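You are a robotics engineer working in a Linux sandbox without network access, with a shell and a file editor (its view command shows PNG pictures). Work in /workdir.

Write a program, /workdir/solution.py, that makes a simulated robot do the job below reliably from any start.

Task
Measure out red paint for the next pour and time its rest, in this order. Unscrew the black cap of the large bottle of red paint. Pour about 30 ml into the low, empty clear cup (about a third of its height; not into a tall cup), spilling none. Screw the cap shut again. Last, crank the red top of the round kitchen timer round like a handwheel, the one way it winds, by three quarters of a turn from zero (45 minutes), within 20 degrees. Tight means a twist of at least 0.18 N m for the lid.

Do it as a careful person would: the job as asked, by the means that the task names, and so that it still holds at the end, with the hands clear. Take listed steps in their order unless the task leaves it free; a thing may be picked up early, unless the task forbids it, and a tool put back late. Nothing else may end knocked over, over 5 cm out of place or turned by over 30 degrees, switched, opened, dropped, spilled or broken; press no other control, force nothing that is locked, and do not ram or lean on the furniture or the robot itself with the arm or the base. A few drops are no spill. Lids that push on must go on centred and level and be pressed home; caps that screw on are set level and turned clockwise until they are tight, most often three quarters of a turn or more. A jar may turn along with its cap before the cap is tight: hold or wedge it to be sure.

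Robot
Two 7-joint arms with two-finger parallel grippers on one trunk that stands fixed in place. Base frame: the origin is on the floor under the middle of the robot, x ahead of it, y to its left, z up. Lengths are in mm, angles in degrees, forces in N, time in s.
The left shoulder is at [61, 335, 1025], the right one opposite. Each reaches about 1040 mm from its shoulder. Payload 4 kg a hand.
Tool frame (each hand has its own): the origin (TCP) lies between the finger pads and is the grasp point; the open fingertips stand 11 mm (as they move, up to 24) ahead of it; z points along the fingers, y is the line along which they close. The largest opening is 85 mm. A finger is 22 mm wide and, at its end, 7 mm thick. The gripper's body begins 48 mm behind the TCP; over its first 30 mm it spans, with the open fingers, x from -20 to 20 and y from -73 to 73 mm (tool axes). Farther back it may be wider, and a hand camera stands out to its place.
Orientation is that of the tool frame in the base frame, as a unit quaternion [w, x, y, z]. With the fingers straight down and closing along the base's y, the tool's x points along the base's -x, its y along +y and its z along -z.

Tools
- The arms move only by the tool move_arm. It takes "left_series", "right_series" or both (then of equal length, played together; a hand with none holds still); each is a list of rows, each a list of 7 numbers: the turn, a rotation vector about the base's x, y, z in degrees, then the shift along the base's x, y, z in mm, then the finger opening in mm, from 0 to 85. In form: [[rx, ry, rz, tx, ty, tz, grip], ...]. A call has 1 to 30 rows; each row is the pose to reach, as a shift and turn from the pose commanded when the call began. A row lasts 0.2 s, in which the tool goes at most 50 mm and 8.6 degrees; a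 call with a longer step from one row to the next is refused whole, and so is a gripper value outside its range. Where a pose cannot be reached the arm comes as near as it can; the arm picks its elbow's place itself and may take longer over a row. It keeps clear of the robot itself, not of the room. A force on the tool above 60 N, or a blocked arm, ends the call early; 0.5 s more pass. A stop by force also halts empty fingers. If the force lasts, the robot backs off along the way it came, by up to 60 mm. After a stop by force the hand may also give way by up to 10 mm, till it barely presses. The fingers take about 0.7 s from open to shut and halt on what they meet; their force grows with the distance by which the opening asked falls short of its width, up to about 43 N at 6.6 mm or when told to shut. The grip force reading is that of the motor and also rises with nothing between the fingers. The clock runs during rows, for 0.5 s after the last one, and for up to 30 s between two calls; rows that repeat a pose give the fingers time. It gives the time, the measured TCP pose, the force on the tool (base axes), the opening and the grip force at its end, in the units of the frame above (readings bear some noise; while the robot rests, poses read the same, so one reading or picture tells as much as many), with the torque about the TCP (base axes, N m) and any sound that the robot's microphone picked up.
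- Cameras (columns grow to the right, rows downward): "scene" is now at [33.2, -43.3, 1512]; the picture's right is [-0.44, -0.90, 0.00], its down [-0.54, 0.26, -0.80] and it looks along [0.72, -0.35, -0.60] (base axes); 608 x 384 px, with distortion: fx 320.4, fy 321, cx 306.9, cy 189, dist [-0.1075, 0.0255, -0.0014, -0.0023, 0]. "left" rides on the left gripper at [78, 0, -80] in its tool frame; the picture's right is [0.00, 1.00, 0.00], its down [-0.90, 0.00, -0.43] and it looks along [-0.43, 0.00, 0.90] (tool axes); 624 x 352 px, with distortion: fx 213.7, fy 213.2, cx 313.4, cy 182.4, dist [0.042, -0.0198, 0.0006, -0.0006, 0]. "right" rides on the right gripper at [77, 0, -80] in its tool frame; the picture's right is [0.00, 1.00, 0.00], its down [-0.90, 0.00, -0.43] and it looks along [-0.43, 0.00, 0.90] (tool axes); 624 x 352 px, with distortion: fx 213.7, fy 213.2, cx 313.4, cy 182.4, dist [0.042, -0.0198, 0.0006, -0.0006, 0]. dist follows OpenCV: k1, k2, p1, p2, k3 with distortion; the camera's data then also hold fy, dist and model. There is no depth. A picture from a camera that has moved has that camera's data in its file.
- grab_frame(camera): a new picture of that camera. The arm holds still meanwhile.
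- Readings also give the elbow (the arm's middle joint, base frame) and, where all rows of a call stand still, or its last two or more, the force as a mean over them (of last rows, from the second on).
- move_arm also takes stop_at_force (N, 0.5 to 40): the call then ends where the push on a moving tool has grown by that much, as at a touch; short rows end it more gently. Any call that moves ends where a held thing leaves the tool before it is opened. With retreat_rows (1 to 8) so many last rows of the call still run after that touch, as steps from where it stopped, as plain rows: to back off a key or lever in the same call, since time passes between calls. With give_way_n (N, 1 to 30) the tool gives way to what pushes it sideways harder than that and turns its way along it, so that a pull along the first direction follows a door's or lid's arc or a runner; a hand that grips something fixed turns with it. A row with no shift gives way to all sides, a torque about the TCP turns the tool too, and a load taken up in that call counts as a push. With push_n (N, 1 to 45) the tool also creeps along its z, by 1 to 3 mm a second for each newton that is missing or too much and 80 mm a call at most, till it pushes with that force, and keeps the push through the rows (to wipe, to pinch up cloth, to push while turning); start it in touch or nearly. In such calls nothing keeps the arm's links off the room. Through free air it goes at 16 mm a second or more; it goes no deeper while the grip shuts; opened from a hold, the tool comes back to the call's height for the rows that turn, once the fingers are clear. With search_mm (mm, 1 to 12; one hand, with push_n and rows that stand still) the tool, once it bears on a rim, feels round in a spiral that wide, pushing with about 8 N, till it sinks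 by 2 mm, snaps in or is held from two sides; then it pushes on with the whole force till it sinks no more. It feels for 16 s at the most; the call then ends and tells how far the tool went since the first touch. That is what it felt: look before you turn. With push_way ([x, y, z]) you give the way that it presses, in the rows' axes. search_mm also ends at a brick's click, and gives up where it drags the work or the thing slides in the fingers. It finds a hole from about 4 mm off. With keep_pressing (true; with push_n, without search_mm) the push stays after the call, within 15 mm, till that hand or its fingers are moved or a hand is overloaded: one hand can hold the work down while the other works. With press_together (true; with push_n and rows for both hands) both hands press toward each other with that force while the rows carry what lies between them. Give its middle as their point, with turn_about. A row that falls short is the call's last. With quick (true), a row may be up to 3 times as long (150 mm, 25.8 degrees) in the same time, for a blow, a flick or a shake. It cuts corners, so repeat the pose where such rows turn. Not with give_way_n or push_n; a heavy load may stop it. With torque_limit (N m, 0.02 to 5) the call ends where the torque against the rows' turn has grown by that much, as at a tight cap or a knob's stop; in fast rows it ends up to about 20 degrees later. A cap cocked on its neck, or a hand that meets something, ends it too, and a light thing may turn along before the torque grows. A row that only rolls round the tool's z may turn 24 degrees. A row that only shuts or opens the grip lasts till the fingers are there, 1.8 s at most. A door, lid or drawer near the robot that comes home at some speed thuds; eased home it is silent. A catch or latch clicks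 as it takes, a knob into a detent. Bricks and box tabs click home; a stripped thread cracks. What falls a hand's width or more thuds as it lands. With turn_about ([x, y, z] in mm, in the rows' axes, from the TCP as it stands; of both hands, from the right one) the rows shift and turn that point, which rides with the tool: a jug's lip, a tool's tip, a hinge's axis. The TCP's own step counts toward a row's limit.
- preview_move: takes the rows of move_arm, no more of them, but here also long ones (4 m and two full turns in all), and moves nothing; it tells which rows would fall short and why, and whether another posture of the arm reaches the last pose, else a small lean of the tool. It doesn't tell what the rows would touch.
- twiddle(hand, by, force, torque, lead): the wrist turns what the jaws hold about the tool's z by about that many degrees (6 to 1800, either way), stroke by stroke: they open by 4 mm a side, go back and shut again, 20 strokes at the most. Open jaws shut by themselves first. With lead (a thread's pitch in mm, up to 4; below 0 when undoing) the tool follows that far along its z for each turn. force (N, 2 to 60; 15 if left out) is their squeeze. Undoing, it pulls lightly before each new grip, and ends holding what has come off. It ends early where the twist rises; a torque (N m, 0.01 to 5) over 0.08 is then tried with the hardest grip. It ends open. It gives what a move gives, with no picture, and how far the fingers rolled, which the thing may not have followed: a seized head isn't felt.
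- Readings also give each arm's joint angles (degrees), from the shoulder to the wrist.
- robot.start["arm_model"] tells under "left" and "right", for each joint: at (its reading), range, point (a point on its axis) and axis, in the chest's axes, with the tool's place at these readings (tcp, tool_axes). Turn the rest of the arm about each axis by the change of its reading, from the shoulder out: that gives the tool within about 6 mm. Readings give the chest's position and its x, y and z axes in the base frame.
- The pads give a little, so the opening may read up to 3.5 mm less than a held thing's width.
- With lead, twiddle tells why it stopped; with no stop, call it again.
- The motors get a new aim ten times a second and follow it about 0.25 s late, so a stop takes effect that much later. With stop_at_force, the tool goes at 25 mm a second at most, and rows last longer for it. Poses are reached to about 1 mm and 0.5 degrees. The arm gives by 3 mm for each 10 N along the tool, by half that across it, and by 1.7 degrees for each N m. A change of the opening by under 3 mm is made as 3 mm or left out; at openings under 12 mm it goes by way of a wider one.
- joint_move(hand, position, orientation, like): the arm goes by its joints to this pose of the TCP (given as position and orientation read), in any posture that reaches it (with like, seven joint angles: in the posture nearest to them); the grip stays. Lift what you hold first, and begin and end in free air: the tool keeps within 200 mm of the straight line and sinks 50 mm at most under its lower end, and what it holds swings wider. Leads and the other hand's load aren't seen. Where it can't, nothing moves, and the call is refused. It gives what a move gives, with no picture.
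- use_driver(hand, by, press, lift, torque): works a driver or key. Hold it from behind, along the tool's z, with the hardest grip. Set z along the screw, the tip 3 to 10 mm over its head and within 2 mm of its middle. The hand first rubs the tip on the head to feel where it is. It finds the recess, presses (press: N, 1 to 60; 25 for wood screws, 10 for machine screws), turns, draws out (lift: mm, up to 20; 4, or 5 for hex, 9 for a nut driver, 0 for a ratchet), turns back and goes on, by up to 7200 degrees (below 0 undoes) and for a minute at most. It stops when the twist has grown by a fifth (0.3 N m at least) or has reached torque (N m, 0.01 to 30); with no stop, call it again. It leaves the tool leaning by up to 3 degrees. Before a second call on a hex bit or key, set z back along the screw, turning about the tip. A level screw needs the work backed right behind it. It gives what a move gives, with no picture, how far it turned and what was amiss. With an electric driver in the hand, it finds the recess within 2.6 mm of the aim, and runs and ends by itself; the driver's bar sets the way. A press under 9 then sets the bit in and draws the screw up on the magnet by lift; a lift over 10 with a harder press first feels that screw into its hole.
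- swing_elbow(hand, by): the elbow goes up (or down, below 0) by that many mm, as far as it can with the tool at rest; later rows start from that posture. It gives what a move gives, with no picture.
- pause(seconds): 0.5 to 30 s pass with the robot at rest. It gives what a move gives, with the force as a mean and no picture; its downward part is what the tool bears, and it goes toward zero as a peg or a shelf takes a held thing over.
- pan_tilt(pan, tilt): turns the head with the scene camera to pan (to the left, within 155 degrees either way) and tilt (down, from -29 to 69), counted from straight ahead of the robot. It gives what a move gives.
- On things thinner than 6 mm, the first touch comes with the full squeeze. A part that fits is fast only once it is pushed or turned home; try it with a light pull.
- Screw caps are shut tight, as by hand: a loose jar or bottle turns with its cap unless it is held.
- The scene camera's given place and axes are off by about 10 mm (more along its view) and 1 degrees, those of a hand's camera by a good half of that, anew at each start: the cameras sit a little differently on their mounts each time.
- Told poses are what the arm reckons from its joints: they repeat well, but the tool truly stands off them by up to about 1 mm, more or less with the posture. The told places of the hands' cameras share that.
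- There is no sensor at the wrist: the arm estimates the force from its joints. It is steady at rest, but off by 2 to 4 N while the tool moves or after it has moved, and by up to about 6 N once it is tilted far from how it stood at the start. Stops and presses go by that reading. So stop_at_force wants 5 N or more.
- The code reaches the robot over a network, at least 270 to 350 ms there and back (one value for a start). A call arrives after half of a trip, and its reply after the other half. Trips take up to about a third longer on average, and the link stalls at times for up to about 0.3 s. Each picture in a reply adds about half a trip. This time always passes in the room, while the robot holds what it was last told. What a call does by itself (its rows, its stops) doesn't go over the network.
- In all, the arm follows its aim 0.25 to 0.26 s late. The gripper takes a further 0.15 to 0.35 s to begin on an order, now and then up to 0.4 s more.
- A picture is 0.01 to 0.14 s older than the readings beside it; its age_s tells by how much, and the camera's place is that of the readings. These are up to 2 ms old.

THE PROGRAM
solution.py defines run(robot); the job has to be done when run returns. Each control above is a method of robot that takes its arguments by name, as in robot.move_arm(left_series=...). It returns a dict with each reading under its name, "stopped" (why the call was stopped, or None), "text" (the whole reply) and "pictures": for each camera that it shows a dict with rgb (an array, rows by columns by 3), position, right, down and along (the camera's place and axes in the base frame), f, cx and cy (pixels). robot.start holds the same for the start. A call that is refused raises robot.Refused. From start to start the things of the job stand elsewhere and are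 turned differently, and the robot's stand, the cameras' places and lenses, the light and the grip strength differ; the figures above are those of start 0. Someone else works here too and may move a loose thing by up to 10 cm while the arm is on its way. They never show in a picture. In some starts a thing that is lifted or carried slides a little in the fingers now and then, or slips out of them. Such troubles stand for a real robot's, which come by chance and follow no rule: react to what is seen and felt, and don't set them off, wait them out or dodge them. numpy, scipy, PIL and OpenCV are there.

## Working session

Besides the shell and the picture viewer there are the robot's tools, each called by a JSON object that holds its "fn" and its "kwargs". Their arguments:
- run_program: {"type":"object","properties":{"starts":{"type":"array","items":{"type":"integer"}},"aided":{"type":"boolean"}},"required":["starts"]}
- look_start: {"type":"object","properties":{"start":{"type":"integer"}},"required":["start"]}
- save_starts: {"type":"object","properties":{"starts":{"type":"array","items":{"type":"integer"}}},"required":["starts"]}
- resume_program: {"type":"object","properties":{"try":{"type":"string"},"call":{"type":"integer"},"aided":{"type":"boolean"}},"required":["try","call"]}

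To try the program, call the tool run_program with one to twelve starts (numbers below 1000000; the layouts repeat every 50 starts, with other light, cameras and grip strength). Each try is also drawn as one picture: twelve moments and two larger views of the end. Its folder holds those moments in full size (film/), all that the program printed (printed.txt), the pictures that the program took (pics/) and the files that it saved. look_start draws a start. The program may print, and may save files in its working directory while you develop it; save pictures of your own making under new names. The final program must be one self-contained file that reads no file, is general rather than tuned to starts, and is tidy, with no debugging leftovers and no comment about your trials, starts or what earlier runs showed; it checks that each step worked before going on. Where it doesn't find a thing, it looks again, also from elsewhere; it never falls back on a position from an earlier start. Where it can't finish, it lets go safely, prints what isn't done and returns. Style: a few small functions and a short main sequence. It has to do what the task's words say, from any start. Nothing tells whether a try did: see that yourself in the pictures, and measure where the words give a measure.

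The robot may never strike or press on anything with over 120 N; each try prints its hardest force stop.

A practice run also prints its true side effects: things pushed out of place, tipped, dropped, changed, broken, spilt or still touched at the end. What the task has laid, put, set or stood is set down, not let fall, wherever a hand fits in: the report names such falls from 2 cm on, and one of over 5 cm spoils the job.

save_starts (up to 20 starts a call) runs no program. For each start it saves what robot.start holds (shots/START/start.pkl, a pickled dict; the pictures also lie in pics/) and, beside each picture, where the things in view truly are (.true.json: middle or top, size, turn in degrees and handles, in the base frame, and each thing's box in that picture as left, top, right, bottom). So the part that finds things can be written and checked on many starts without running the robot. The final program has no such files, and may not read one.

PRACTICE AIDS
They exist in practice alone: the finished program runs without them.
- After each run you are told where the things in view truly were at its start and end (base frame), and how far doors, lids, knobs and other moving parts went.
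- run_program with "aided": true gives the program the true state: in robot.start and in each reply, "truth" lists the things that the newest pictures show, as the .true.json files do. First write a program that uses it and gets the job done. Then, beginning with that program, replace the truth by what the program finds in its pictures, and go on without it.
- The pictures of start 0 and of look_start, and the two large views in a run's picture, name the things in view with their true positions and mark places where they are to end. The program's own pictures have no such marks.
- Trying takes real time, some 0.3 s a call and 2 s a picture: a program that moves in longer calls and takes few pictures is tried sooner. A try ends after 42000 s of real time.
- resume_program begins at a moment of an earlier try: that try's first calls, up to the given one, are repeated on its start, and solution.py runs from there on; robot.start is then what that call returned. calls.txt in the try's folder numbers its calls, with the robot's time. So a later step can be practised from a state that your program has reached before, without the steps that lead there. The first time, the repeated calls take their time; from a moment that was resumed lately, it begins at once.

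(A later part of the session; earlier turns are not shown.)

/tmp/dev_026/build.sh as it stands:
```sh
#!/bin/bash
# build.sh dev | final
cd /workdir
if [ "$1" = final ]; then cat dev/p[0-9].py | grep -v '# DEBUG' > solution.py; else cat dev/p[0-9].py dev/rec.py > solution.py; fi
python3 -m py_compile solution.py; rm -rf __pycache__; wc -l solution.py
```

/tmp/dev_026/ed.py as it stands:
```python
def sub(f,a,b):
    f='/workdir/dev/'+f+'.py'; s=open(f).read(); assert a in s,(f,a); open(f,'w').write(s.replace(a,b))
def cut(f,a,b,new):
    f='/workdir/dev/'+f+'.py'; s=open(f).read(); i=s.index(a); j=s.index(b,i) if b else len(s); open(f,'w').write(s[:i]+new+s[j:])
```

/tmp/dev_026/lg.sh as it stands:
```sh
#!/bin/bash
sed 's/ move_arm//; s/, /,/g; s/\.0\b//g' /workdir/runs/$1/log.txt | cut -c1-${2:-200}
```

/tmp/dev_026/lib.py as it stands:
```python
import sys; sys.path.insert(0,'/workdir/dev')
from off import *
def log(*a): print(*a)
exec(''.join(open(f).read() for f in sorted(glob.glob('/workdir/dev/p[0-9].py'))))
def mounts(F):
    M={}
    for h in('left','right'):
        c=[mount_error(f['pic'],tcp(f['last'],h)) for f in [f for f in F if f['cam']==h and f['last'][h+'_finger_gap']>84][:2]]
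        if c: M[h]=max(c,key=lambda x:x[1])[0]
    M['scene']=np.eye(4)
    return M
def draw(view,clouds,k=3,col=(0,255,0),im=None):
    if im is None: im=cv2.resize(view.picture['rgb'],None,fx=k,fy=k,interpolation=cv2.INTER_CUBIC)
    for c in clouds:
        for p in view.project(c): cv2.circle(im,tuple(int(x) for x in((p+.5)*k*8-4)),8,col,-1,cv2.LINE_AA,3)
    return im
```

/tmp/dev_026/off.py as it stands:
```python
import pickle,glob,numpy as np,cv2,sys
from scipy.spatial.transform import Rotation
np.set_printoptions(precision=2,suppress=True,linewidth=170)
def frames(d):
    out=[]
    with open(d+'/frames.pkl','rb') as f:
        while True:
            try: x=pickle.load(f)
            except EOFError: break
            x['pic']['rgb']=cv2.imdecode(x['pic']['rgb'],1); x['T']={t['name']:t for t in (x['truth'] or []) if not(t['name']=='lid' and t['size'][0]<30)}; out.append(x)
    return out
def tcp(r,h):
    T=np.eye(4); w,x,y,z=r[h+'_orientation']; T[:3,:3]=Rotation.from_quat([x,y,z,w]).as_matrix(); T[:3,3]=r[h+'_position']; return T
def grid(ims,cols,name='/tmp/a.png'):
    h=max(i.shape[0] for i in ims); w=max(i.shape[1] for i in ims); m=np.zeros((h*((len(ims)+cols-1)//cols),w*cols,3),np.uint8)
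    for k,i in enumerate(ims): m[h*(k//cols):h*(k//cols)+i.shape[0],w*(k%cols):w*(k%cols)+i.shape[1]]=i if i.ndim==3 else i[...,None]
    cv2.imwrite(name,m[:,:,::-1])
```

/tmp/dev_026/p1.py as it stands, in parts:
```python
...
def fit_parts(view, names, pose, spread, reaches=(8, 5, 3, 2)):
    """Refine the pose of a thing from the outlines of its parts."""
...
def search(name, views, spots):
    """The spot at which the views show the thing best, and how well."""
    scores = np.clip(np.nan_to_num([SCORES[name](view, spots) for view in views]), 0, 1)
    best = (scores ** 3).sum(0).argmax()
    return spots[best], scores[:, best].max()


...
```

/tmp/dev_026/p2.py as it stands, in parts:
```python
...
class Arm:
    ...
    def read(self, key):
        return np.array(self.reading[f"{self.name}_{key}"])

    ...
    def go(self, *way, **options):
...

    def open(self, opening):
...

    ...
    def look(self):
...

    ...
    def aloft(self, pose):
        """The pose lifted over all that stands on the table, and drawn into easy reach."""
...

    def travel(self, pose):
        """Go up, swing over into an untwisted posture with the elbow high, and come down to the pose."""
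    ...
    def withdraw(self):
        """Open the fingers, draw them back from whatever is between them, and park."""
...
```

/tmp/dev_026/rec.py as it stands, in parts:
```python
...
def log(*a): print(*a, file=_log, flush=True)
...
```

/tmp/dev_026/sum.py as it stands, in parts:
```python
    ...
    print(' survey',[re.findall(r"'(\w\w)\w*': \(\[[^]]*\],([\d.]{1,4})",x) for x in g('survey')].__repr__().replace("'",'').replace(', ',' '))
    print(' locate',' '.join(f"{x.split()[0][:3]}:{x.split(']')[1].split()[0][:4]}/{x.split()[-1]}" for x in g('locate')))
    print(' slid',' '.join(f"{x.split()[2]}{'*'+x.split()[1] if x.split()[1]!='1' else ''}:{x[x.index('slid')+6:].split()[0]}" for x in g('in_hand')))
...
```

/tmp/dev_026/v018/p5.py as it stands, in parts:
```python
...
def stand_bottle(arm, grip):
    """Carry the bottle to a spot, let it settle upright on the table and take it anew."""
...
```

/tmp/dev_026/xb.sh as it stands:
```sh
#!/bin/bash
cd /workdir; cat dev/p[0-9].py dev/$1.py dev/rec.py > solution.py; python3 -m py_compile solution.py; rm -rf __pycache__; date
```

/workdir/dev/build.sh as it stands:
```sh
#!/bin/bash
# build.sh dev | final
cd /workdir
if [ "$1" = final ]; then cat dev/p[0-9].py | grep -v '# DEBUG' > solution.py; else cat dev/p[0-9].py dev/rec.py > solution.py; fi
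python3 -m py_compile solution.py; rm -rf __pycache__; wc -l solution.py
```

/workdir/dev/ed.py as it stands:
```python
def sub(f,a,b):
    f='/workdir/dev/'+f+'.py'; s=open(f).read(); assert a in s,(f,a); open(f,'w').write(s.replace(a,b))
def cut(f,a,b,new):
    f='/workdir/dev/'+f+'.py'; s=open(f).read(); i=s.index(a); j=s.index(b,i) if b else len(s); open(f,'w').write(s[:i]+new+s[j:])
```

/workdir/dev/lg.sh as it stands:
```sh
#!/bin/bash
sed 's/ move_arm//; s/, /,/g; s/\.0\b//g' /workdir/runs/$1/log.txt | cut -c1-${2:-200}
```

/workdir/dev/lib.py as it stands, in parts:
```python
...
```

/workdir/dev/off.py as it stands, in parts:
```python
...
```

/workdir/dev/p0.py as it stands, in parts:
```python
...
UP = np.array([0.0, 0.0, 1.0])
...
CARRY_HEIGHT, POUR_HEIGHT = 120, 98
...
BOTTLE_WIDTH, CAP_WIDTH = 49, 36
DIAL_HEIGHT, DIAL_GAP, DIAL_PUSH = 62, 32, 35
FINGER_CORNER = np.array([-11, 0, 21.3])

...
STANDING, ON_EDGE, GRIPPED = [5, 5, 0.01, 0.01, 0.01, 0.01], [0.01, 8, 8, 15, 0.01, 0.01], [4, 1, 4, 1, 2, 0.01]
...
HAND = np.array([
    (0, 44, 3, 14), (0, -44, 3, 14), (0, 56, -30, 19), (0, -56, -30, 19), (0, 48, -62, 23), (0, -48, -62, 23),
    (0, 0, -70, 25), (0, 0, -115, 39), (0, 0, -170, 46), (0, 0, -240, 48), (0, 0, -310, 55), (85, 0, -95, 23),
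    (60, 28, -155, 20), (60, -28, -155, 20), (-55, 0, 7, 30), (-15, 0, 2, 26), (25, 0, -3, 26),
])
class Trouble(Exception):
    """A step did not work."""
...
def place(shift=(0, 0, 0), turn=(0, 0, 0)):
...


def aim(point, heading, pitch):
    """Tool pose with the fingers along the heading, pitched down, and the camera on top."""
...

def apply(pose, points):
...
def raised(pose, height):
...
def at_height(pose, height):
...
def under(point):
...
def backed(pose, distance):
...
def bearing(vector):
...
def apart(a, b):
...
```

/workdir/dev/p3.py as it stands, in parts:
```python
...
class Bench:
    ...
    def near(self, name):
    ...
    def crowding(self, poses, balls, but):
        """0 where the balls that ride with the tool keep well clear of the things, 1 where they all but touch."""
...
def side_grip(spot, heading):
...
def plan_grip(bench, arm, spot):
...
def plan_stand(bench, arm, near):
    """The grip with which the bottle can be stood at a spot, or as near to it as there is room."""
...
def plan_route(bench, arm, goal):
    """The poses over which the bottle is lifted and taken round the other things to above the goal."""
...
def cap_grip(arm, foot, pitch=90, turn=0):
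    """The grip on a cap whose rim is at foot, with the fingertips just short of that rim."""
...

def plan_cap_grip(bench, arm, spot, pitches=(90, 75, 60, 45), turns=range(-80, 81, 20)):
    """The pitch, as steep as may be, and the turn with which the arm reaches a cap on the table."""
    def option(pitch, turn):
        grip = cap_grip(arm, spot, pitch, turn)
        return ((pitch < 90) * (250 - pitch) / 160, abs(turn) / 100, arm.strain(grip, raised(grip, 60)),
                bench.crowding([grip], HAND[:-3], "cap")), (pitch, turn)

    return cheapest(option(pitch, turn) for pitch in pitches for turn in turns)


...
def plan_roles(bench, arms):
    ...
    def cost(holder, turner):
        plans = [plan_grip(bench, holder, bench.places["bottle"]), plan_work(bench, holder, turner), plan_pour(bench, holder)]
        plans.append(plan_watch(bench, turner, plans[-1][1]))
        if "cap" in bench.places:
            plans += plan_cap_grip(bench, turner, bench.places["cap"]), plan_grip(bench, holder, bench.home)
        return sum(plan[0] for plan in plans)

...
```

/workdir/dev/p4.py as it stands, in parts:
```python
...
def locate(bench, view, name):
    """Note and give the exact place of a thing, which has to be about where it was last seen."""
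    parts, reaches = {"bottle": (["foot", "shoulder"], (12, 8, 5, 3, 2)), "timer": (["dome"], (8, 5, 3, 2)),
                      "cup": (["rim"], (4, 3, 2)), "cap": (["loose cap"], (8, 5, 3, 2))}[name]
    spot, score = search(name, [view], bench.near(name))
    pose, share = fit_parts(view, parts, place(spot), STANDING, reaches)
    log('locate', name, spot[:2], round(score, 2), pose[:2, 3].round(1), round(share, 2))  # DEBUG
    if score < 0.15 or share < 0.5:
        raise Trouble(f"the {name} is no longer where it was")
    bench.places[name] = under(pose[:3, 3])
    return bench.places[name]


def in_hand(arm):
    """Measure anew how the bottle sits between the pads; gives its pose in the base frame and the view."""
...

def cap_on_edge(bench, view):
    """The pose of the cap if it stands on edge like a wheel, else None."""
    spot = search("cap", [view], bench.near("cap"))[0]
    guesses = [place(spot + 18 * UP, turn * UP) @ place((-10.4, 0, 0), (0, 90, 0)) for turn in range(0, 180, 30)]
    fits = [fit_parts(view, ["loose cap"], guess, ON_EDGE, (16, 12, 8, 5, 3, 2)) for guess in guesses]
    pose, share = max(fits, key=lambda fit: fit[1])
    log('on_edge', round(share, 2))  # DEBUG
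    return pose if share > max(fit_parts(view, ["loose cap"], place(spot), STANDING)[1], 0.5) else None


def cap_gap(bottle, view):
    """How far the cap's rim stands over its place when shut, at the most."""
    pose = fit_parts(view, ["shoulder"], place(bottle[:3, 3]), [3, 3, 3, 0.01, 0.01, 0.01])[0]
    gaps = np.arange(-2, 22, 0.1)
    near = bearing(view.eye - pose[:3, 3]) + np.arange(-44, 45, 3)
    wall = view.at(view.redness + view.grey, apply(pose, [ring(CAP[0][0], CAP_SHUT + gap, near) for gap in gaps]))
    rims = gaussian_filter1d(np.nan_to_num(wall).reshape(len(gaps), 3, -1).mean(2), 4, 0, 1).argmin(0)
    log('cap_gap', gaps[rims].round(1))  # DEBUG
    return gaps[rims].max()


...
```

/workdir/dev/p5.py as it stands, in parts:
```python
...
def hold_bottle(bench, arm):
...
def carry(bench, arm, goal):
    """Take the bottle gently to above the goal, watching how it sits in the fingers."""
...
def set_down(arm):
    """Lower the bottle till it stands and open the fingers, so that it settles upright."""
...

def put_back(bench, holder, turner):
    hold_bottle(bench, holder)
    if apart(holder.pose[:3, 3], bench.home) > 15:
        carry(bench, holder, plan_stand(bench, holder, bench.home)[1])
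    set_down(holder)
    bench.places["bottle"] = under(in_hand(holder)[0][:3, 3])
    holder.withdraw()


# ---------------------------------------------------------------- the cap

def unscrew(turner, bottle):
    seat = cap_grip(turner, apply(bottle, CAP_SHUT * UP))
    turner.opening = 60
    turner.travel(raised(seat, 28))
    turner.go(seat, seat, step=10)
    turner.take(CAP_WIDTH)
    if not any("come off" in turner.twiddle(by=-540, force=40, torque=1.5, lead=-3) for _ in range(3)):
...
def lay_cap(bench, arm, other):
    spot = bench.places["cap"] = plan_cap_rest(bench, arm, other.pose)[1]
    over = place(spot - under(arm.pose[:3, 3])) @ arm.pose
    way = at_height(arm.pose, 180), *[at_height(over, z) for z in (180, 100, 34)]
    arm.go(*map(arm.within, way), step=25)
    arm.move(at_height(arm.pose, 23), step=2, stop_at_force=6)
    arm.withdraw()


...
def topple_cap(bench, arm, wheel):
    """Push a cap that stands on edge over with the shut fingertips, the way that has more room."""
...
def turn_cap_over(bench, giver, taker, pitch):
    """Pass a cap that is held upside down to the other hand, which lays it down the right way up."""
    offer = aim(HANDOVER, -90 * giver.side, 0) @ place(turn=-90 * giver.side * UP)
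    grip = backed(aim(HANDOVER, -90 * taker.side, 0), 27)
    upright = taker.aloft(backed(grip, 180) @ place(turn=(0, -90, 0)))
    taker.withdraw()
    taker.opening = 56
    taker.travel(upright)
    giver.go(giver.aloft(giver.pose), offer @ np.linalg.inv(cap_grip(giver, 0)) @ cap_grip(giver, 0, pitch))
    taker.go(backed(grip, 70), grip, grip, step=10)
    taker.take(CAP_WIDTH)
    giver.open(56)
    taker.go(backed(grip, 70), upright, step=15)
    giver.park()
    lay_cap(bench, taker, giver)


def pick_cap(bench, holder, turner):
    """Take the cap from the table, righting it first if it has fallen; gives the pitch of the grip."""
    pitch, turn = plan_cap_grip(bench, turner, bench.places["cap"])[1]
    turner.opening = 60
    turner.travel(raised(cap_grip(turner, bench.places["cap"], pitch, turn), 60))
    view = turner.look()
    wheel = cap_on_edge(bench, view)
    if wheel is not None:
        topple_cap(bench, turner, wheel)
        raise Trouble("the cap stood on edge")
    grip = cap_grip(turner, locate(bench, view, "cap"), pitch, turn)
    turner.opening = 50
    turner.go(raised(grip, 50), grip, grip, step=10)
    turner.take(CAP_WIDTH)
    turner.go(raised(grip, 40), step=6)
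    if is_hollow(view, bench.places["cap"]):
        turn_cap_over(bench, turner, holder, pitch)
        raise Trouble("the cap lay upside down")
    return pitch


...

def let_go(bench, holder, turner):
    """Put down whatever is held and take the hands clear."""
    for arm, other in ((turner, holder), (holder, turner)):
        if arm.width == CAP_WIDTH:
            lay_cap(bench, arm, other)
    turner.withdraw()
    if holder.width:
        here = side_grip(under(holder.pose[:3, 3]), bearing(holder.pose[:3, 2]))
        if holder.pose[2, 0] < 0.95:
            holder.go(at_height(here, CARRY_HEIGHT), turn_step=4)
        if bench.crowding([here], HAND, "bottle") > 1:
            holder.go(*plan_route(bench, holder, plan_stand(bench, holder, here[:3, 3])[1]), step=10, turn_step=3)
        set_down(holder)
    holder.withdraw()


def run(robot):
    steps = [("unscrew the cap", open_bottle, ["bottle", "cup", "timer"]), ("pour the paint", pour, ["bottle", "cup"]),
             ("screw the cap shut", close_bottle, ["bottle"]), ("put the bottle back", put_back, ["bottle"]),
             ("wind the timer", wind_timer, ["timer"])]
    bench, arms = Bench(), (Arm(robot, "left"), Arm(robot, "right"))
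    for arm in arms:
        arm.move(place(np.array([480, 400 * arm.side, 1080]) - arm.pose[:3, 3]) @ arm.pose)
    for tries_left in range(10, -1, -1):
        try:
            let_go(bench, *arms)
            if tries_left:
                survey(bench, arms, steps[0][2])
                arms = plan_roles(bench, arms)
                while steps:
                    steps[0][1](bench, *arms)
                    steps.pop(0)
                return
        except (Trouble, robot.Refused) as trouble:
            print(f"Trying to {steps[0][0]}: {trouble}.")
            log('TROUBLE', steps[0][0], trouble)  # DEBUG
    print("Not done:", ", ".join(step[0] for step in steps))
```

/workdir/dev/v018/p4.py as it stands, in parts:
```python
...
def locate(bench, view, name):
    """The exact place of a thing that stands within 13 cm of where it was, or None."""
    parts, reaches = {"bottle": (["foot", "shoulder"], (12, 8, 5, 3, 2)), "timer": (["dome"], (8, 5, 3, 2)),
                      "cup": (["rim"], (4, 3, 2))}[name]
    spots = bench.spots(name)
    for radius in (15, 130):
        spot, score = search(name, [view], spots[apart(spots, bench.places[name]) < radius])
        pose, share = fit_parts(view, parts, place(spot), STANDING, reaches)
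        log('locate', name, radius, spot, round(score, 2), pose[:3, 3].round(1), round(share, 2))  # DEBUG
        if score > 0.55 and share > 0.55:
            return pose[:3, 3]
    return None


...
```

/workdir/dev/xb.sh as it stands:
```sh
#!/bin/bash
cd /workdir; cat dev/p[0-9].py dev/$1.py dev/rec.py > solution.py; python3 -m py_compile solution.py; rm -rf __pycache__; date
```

View /tmp/a.png

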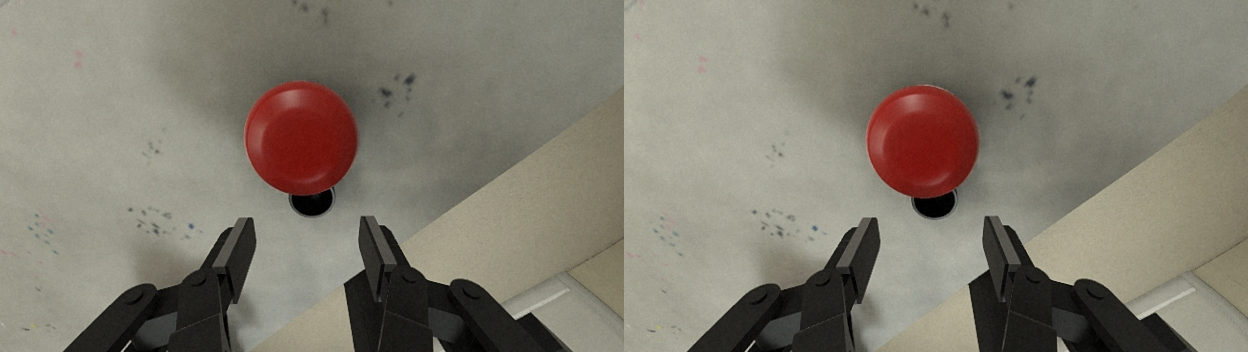

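```bash
cd /workdir && cat > /tmp/e.py <<'E'
exec(open('/workdir/dev/ed.py').read())
cut('p4','def cap_on_edge','def cap_gap','''def loose_cap(bench, view):
    """The pose of the cap on the table, flat or on edge like a wheel, and how well it fits."""
    spot = search("cap", [view], bench.near("cap"))[0]
    guesses = [(place(spot + 18 * UP, turn * UP) @ place((-10.4, 0, 0), (0, 90, 0)), ON_EDGE) for turn in range(0, 180, 30)]
    fits = [fit_parts(view, ["loose cap"], *guess, (16, 12, 8, 5, 3, 2)) for guess in [(place(spot), STANDING), *guesses]]
    log('loose_cap', spot[:2], fits[0][0][:2, 3].round(1), [round(float(fit[1]), 2) for fit in fits])  # DEBUG
    return max(fits, key=lambda fit: fit[1])


''')
sub('p4','''                      "cup": (["rim"], (4, 3, 2)), "cap": (["loose cap"], (8, 5, 3, 2))}[name]''','''                      "cup": (["rim"], (4, 3, 2))}[name]''')
sub('p3','def plan_cap_grip','''def looking_down(grip, spot):
    """The grip, lifted and shifted so that the camera is straight over the spot."""
    return place(spot - under(apply(grip, CAMERA)) + 80 * UP) @ grip


def plan_cap_grip''')
sub('p3','bench.crowding([grip], HAND[:-3], "cap")','bench.crowding([grip, looking_down(grip, spot)], HAND[:-3], "cap")')
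sub('p0','FINGER_CORNER = np.array([-11, 0, 21.3])','FINGER_CORNER, CAMERA = np.array([-11, 0, 21.3]), (78, 0, -80)')
cut('p5','def pick_cap','    turner.opening = 50','''def inspect_cap(bench, arm, grip):
    """The cap's pose and the view that shows it, from over the grip or else from straight above."""
    arm.opening = 60
    for reach, pose, least in ((arm.travel, raised(grip, 60), 0.75), (arm.go, looking_down(grip, bench.places["cap"]), 0.5)):
        reach(pose)
        view = arm.look()
        cap, share = loose_cap(bench, view)
        if share > least:
            bench.places["cap"] = under(cap[:3, 3])
            return cap, view
    raise Trouble("the cap is no longer where it was")


def pick_cap(bench, holder, turner):
    """Take the cap from the table and give the pitch of the grip; a cap that has fallen wrong is only righted."""
    pitch, turn = plan_cap_grip(bench, turner, bench.places["cap"])[1]
    cap, view = inspect_cap(bench, turner, cap_grip(turner, bench.places["cap"], pitch, turn))
    if cap[2, 2] < 0.5:
        topple_cap(bench, turner, cap)
        raise Trouble("the cap stood on edge")
    grip = cap_grip(turner, bench.places["cap"], pitch, turn)
''')
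E
python3 /tmp/e.py; dev/xb.sh x3
```

```text
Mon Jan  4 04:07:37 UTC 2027
```

{"fn": "resume_program", "kwargs": {"try": "026_start28", "call": 58, "aided": true}}

```text
start 28: the program ran to its end; ended at 360 s after 85 calls; force stops 0; side effects: stock crimson/cap is still touched; picture: runs/036_start28/film.png
truly, at the start (base frame, mm): large paint bottle middle [756.0, 263.0, 854.0], turned 33.0 degrees; clean paint cup middle [673.0, -19.0, 802.0], turned -167.0 degrees; dial middle [720.0, -463.0, 828.0], turned to 0.0 degrees (shut 0.0, open 355.0); lid middle [756.0, 263.0, 921.0], turned 33.0 degrees
truly, at the end (base frame, mm): large paint bottle middle [688.0, -241.0, 854.0], turned 15.0 degrees; clean paint cup middle [673.0, -19.0, 802.0], turned -167.0 degrees; dial middle [720.0, -463.0, 828.0], turned to 0.0 degrees (shut 0.0, open 355.0); lid middle [603.0, 191.0, 831.0], turned 128.0 degrees; lid middle [958.0, 369.0, 850.0], turned -118.0 degrees; small paint bottle middle [958.0, 369.0, 820.0], turned -118.0 degrees; paint caddy middle [991.0, 325.0, 800.0], turned -93.0 degrees; small paint bottle middle [1011.0, 267.0, 820.0], turned -23.0 degrees
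truly, parts that move: dial turns from 0 (shut) to 355 (open) degrees: 0 at the start, 0 to 0 on the way, 0 at the end
Trying to screw the cap shut: the left hand lost what it held.
Trying to screw the cap shut: the right arm stopped: stopped in row 9 (right hand): the arm was blocked (hand on the other arm); the commanded pose is now the measured one.
Trying to screw the cap shut: the right arm stopped: stopped in row 4 (right hand): the arm was blocked (forearm on the other arm); the commanded pose is now the measured one.
Trying to screw the cap shut: the right arm stopped: stopped in row 2 (left hand): the arm was blocked (hand on the other arm); the commanded pose is now the measured one.
```

```bash
cd /workdir && python3 dev/sum.py runs/036*; dev/lg.sh 036_start28 200 | grep -E -A1 "^CAP|topple|hollow|loose_cap|turn_cap_over(>lay_cap)? (left|right)|pick_cap (left|right)" | grep -v "^--" | cut -c1-190 | head -70
```

```text
== runs/036_start28
 survey [[(bo 0.98) (cu 0.99) (ti 0.99) (ca 0.85)] [(bo 0.98) (ti 1.0) (cu 1.0) (ca 1.0)]]
 locate bot:0.79/0.88 bot:0.87/0.87 bot:0.77/0.9 bot:0.87/0.89
 slid 0.82:0.2 0.82:0.8
 dose  | [] seat [] gap []
  #40 _bottle>pick_cap>turn_cap_over  heard: thud / st in row 12 (left hand): the held thing left the tool; the commanded pose is now the measured 
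  TROUBLE screw the cap shut the left hand lost what it held
  REFUSED joint_move it found no way there; nothing moved
  #82 _bottle>pick_cap>turn_cap_over  the right forearm leant on something,up to 8 N / stops so far: 1 / st in row 9 (right hand): the arm was bloc
  TROUBLE screw the cap shut the right arm stopped: stopped in row 9 (right hand): the arm was blocked (hand on the other arm); the commanded pose is now the meas
  #83 let_go>lay_cap  the right forearm leant on something,up to 9 N / stops so far: 2 / st in row 4 (right hand): the arm was bloc
  TROUBLE screw the cap shut the right arm stopped: stopped in row 4 (right hand): the arm was blocked (forearm on the other arm); the commanded pose is now the m
  #84 let_go>lay_cap  the right forearm leant on something,up to 11 N / stops so far: 3 / st in row 2 (left hand): the arm was bloc
  TROUBLE screw the cap shut the right arm stopped: stopped in row 2 (left hand): the arm was blocked (hand on the other arm); the commanded pose is now the measu
 wound 
loose_cap [ 670. -420.] [ 658.8 -416.2] [0.17,0.2,0.21,0.17,0.11,0.19,0.19]
#23 t=208.1 close_bottle>pick_cap>inspect_cap right p=[619.2,-394.6,884.8] F=[-1.1,0.4,1.5] T=[-0.08,-0.23,0] gap=60.4 J=[0,42,12,75,-9,63,-15] 
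loose_cap [ 687.5 -430. ] [ 681.3 -428.6] [0.74,0.27,0.29,0.14,0.31,0.35,0.24]
#25 t=212.8 close_bottle>pick_cap right p=[681.6,-428.2,803.6] F=[0.4,-0.3,1] T=[-0.13,0.15,-0.04] gap=50.3 J=[-4,56,11,62,-11,63,-13] 
#26 t=214.7 close_bottle>pick_cap>take right p=[681.6,-428.3,804] F=[0.5,-0.3,0.9] T=[-0.14,0.14,-0.03] gap=36 J=[-4,56,11,62,-11,63,-13] 
#27 t=216.9 close_bottle>pick_cap right p=[681.5,-428.7,844.4] F=[-0.4,-0.1,1] T=[-0.12,-0.01,-0.08] gap=36 J=[-4,54,12,59,-10,68,-14] 
#27   truth lid [682,-429,831] y89 t180 
hollow [5. 7.] 137
#28 t=218.3 close_bottle>pick_cap>turn_cap_over>withdraw>open left p=[688.9,-239.8,852.7] F=[-3,-2.7,2.9] T=[0.08,0.45,0.65] gap=75.7 J=[32,72,-18,82,3,-55,16] 
#36 t=242.2 close_bottle>pick_cap>turn_cap_over right p=[739.9,0.2,1020.4] F=[-0.7,-1.6,0.2] T=[-0.04,0.69,0.05] gap=36 J=[-8,75,-32,45,-63,76,24] 
#36   truth lid [741,14,1020] y180 t90 
#37 t=247.8 close_bottle>pick_cap>turn_cap_over left p=[740.2,26.4,1020] F=[-2.7,-3.3,3.4] T=[0.59,0.11,0.36] gap=56.4 J=[-18,92,-92,44,2,64,90] 
#37   truth lid [740,13,1020] y180 t90 
#40 t=254.3 close_bottle>pick_cap>turn_cap_over left p=[706.3,158,1018.6] F=[-0.5,-2.5,3.2] T=[0.69,0.14,0.16] gap=0 J=[-23,67,-74,44,19,80,72] heard: thud / stopped in row 12 (left hand): t
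#40   truth lid [700,242,790] y134 t180 
loose_cap [697.5 240. ] [700.1 242.1] [0.72,0.32,0.38,0.39,0.17,0.23,0.3]
#69 t=319.5 close_bottle>pick_cap>inspect_cap right p=[681.7,225.8,884.7] F=[0.1,-0.5,-0.6] T=[0,0.28,0.03] gap=60 J=[37,63,-17,40,19,49,-7] 
loose_cap [697.5 242.5] [700.1 242.4] [0.88,0.27,0.27,0.25,0.22,0.21,0.27]
#71 t=323.8 close_bottle>pick_cap right p=[696,238,806.5] F=[-0.4,-1,0.5] T=[-0.06,0.25,0.15] gap=50 J=[35,73,-26,36,31,45,-11] 
#72 t=326.1 close_bottle>pick_cap>take right p=[695.9,238.2,806.3] F=[-0.2,-1.1,0.9] T=[-0.01,0.31,0.14] gap=36 J=[35,73,-26,36,31,45,-11] 
#73 t=328.2 close_bottle>pick_cap right p=[695.2,237.8,846.8] F=[-0.2,-1.2,0.6] T=[0.06,0.26,-0.02] gap=36 J=[35,70,-26,34,30,50,-10] 
#73   truth lid [699,242,831] y134 t180 
hollow [ 7. 11.] 159
#74 t=329.8 close_bottle>pick_cap>turn_cap_over>withdraw>open left p=[689.2,-239.7,851.8] F=[-1.1,-1.2,2.7] T=[0.2,0.27,0.27] gap=76 J=[32,72,-18,82,3,-55,16] 
#82 t=356.2 close_bottle>pick_cap>turn_cap_over right p=[626.1,189.5,847.1] F=[1.5,-0.9,-3.9] T=[0.19,0.24,-0.07] gap=36 J=[27,66,-34,42,18,59,-8] the right forearm leant on something,up to 
#82   truth lid [624,194,830] y130 t160 
```

```bash
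cd /workdir && cat > /tmp/e.py <<'E'
exec(open('/workdir/dev/ed.py').read())
sub('p5','''    taker.opening = 56
    taker.travel(upright)
    giver.go(giver.aloft(giver.pose), offer @ np.linalg.inv(cap_grip(giver, 0)) @ cap_grip(giver, 0, pitch))
    taker.go(backed(grip, 70), grip, grip, step=10)
''','''    giver.go(giver.aloft(giver.pose), offer @ np.linalg.inv(cap_grip(giver, 0)) @ cap_grip(giver, 0, pitch))
    taker.opening = 56
    taker.travel(upright)
    taker.go(backed(grip, 70), grip, grip, step=10)
''')
sub('p5','''    over = place(spot - under''','''    if arm.pose[2, 2] > -0.65:
        arm.go(arm.aloft(aim(arm.pose[:3, 3], 0, 90)))
    over = place(spot - under''')
cut('p5','def put_back','# ---------------------------------------------------------------- the cap','''def put_back(bench, holder, turner):
    """Stand the bottle where it was found; the other hand takes over if it reaches there much better."""
    def cost(arm):
        return sum(plan_grip(bench, arm, spot)[0] for spot in (bench.places["bottle"], bench.home))

    if cost(holder) > cost(turner) + 3:
        holder.withdraw()
        holder = turner
    hold_bottle(bench, holder)
    if apart(holder.pose[:3, 3], bench.home) > 15:
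        carry(bench, holder, plan_stand(bench, holder, bench.home)[1])
    set_down(holder)
    bench.places["bottle"] = under(in_hand(holder)[0][:3, 3])
    holder.withdraw()


''')
cut('p5','def let_go','def run','''def stand_bottle(bench, arm):
    """Right the held bottle and stand it on the nearest free spot."""
    here = side_grip(under(arm.pose[:3, 3]), bearing(arm.pose[:3, 2]))
    if arm.pose[2, 0] < 0.95:
        arm.go(at_height(here, CARRY_HEIGHT), turn_step=4)
    if bench.crowding([here], HAND, "bottle") > 1:
        arm.go(*plan_route(bench, arm, plan_stand(bench, arm, here[:3, 3])[1]), step=10, turn_step=3)
    set_down(arm)


def let_go(bench, holder, turner):
    """Put down whatever is held and take the hands clear."""
    for arm, other in sorted([(turner, holder), (holder, turner)], key=lambda pair: pair[0].width):
        if arm.width == CAP_WIDTH:
            lay_cap(bench, arm, other)
        if arm.width == BOTTLE_WIDTH:
            stand_bottle(bench, arm)
        arm.withdraw()


''')
sub('p3','''            plans += plan_cap_grip(bench, turner, bench.places["cap"]), plan_grip(bench, holder, bench.home)
''','''            crossed = max(holder.side * bench.places["cap"][1] / 150, 0)
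            plans += plan_cap_grip(bench, turner, bench.places["cap"]), (crossed ** 4, None)
''')
E
python3 /tmp/e.py; dev/xb.sh x3; sed -i "s/print(' locate',/print(' cap',g('loose_cap'),g('hollow')); print(' locate',/" dev/sum.py
```

```text
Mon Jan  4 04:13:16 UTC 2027
```

{"fn": "resume_program", "kwargs": {"try": "026_start28", "call": 58, "aided": true}}

```text
start 28: the program ran to its end; ended at 386 s after 98 calls; force stops 0; side effects: none; picture: runs/037_start28/film.png
truly, at the start (base frame, mm): large paint bottle middle [756.0, 263.0, 854.0], turned 33.0 degrees; clean paint cup middle [673.0, -19.0, 802.0], turned -167.0 degrees; dial middle [720.0, -463.0, 828.0], turned to 0.0 degrees (shut 0.0, open 355.0); lid middle [756.0, 263.0, 921.0], turned 33.0 degrees
truly, at the end (base frame, mm): large paint bottle middle [689.0, -244.0, 854.0], turned 16.0 degrees; clean paint cup middle [673.0, -19.0, 802.0], turned -167.0 degrees; dial middle [720.0, -463.0, 828.0], turned to 0.0 degrees (shut 0.0, open 355.0); kitchen timer middle [720.0, -463.0, 797.0], turned -74.0 degrees; lid middle [719.0, 126.0, 790.0], turned -92.0 degrees
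truly, parts that move: dial turns from 0 (shut) to 355 (open) degrees: 0 at the start, 0 to 0 on the way, 0 at the end
Trying to screw the cap shut: the left hand lost what it held.
Trying to screw the cap shut: the bottle has slid in the fingers.
Trying to screw the cap shut: the bottle has slid in the fingers.
```

```bash
cd /workdir && python3 dev/sum.py runs/037*; dev/lg.sh 037_start28 200 | grep -E -A1 "topple|turn_cap_over(>lay_cap)? (left|right)" | grep -v "^--" | cut -c1-190 | head -50
```

```text
== runs/037_start28
 survey [[(ti 1.0) (bo 0.99) (cu 1.0) (ca 0.80)] [(bo 1.0) (cu 1.0) (ti 1.0) (ca 1.0)] [(bo 0.99) (cu 1.0) (ti 1.0) (ca 1.0)]]
 cap ['[672.5 -415.] [668. -407.] [0.16,0.07,0.12,0.23,0.22,0.19,0.14]', '[687.5 -427.5] [681.7 -428.3] [0.67,0.21,0.27,0.27,0.26,0.31,0.21]'] ['[4. 7.] 150.0']
 locate bot:0.77/0.89 bot:0.86/0.87 bot:0.69/0.92 bot:0.81/0.92 bot:0.68/0.94 bot:0.79/0.92
 slid 0.83:0.7 0.47*12:-26.9 0.63*12:-27.8
 dose  | [] seat [] gap []
  #40 _bottle>pick_cap>turn_cap_over  heard: thud / st in row 15 (left hand): the held thing left the tool; the commanded pose is now the measured 
  TROUBLE screw the cap shut the left hand lost what it held
  TROUBLE screw the cap shut the bottle has slid in the fingers
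  #66 let_go>stand_bottle>set_down  st in row 5 (right hand): the force on the tool changed by as much as was asked; the commanded pose now lies 
  TROUBLE screw the cap shut the bottle has slid in the fingers
 wound 
#33 t=235.1 close_bottle>pick_cap>turn_cap_over right p=[740,-0.6,1020.3] F=[0.2,-2.1,-0.2] T=[0.12,0.58,0.08] gap=35.5 J=[-8,75,-32,44,-62,76,23] 
#33   truth lid [741,14,1020] y-180 t90 
#37 t=249.2 close_bottle>pick_cap>turn_cap_over left p=[740.4,27.3,1020.1] F=[-2.6,-3.5,3.2] T=[0.55,0.02,0.49] gap=55.9 J=[-18,92,-92,44,4,64,90] 
#38 t=250.8 close_bottle>pick_cap>turn_cap_over>take left p=[740.7,27.5,1020.1] F=[-0.2,-3,3.4] T=[0.53,0.09,0.46] gap=36 J=[-18,92,-92,44,4,64,90] 
#40 t=256.7 close_bottle>pick_cap>turn_cap_over left p=[690.3,182.4,1019.9] F=[0.4,-1.8,1.5] T=[0.38,0.17,-0.05] gap=0 J=[-16,60,-66,41,28,88,67] heard: thud / stopped in row 15 (left hand):
#40   truth lid [719,126,791] y-92 t180 
```

```bash
cd /workdir && dev/lg.sh 037_start28 200 | grep -A22 -m1 "^#57 t"; cat > /tmp/v.py <<'E'
exec(open('/workdir/dev/lib.py').read())
F=frames('runs/037_start28'); 
grid([f['pic']['rgb'] for f in F if 'in_hand' in f['who']][:3]+[f['pic']['rgb'] for f in frames('runs/027_start28') if 'in_hand' in f['who']][1:2],2)
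E
python3 /tmp/v.py
```

```text
#57 t=300.8 close_bottle>present>hold_bottle>travel right p=[551,-185.8,985.7] F=[-0.2,0.1,1.3] T=[0.17,0.62,0.02] gap=85.2 J=[41,44,-14,129,-72,-90,10] 
locate bottle [ 690.  -242.5] 0.69 [ 687.2 -240.8] 0.92
#59 t=303.1 close_bottle>present>hold_bottle right p=[618.1,-214,860.9] F=[0,-0.9,1.2] T=[0.13,0.79,0.21] gap=85.2 J=[35,64,-6,120,-59,-90,-1] 
locate bottle [ 692.5 -245. ] 0.81 [ 686.8 -241.5] 0.92
#61 t=304.6 close_bottle>present>hold_bottle right p=[631.8,-219.9,860] F=[-0.1,-1.7,0.3] T=[0.05,0.68,0.33] gap=85.2 J=[34,64,-5,119,-57,-89,0] 
#62 t=306.6 close_bottle>present>hold_bottle>close_on_bottle right p=[686.6,-241.7,851.8] F=[0.2,-0.4,-0.5] T=[0.14,0.63,0.08] gap=85.2 J=[29,65,-2,113,-51,-83,3] 
#63 t=308.9 close_bottle>present>hold_bottle>close_on_bottle>take right p=[686.5,-241.4,852.3] F=[0.3,-0.2,-0.3] T=[0.17,0.6,0.14] gap=50.3 J=[29,65,-2,113,-51,-83,3] 
#63   truth large p [687,-241,854] y14 t0 
#64 t=312 close_bottle>present>carry right p=[686.6,-241.8,900] F=[0.6,-0.4,0] T=[0.18,0.6,0.18] gap=50.3 J=[28,58,-2,115,-52,-80,7] 
#64   truth large p [690,-243,855] y15 t1 
in_hand cap 12 0.47 mid [ 689.6 -242.6  874.5] cap [ 690.4 -244.2  941.5] lean [ 0.7 -1.4] slid [-26.9  -0.4   6.5]
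TROUBLE screw the cap shut the bottle has slid in the fingers
#66 t=315 let_go>stand_bottle>set_down right p=[687,-241.9,899.6] F=[0,-0.6,-0.6] T=[0.07,0.4,-0.05] gap=50.3 J=[29,58,-2,115,-52,-81,6] stopped in row 5 (right hand): the force on the tool changed by
#66   truth large p [690,-243,854] y15 t1 
#67 t=316.4 let_go>stand_bottle>set_down>open right p=[686.7,-241.1,899.6] F=[0.4,-0.3,0.3] T=[0.09,0.58,0.1] gap=70.7 J=[29,58,-2,115,-52,-80,7] 
#67   truth large p [689,-244,854] y15 t0 
#68 t=318.2 let_go>withdraw>open right p=[686.7,-241.2,899.5] F=[0.4,-0.3,0.2] T=[0.08,0.59,0.11] gap=85.2 J=[29,58,-2,115,-52,-80,7] 
#69 t=320.4 let_go>withdraw right p=[625,-217,935.1] F=[-0.2,-1.2,-0.3] T=[0.12,0.4,0.26] gap=85.2 J=[35,52,-5,123,-60,-84,6] 
#70 t=321.8 let_go>withdraw>park>travel right p=[624.6,-217.3,1019.7] F=[-0.1,-0.5,-0.1] T=[0.03,0.6,0.19] gap=85.2 J=[34,38,-6,124,-63,-78,18] 
#71 t=327.8 let_go>withdraw>park>travel joint_move right p=[535.1,-425.8,1020.2] F=[-0.7,-0.6,0.2] T=[0.07,0.42,0.07] gap=85.2 J=[-81,15,-69,128,-17,0,36] 
#72 t=328.9 let_go>withdraw>park>travel right p=[519.8,-420,1020] F=[0.7,0.1,0.2] T=[-0.03,0.56,0.05] gap=85.2 J=[-88,14,-76,130,-17,0,36] 
#73 t=332.1 survey right p=[519.7,-130.3,1020] F=[0,-1.4,-0.5] T=[0.18,0.34,0.14] gap=85.2 J=[8,7,-19,127,-81,-7,77] 
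#75 t=335.9 survey right p=[519.8,-420,1020.4] F=[0.8,0.5,0.7] T=[-0.07,0.62,-0.06] gap=85.2 J=[-88,14,-76,130,-19,0,38] 
```

View /tmp/a.png

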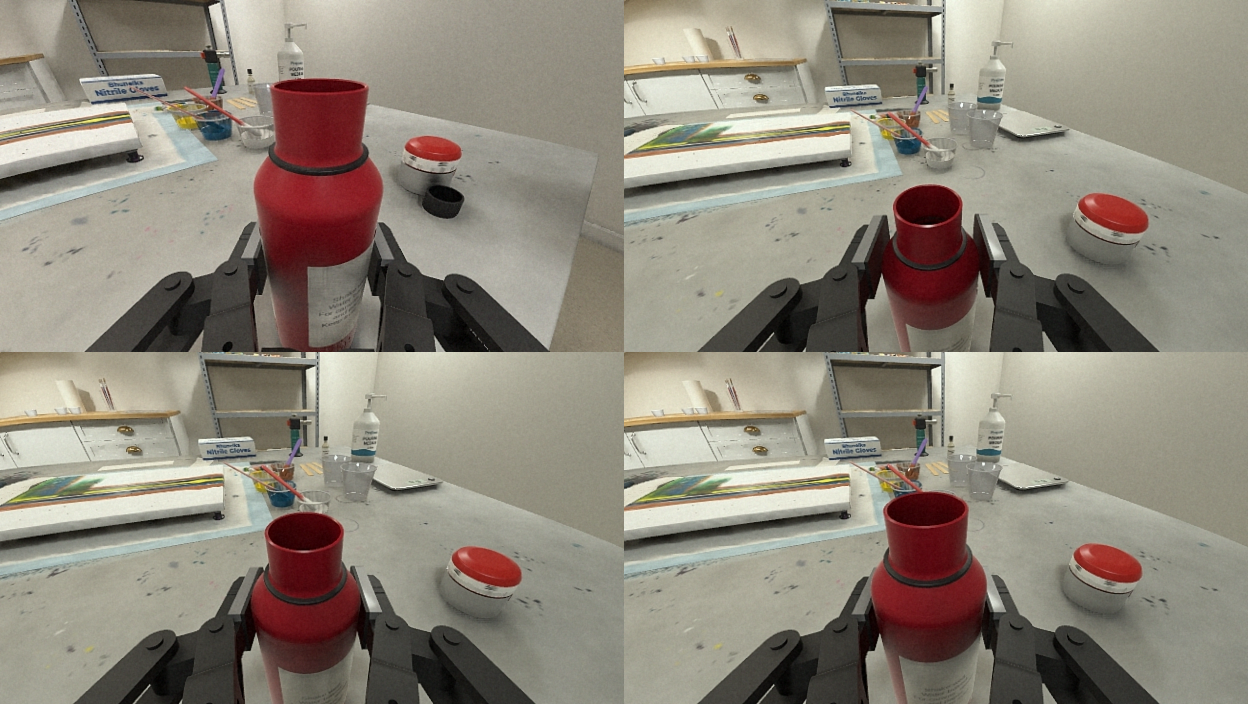

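```bash
cd /workdir && sed -i 's/for tries_left in range(10, -1, -1)/for tries_left in range(15, -1, -1)/' dev/p5.py && dev/build.sh dev
```

```text
1106 solution.py
```

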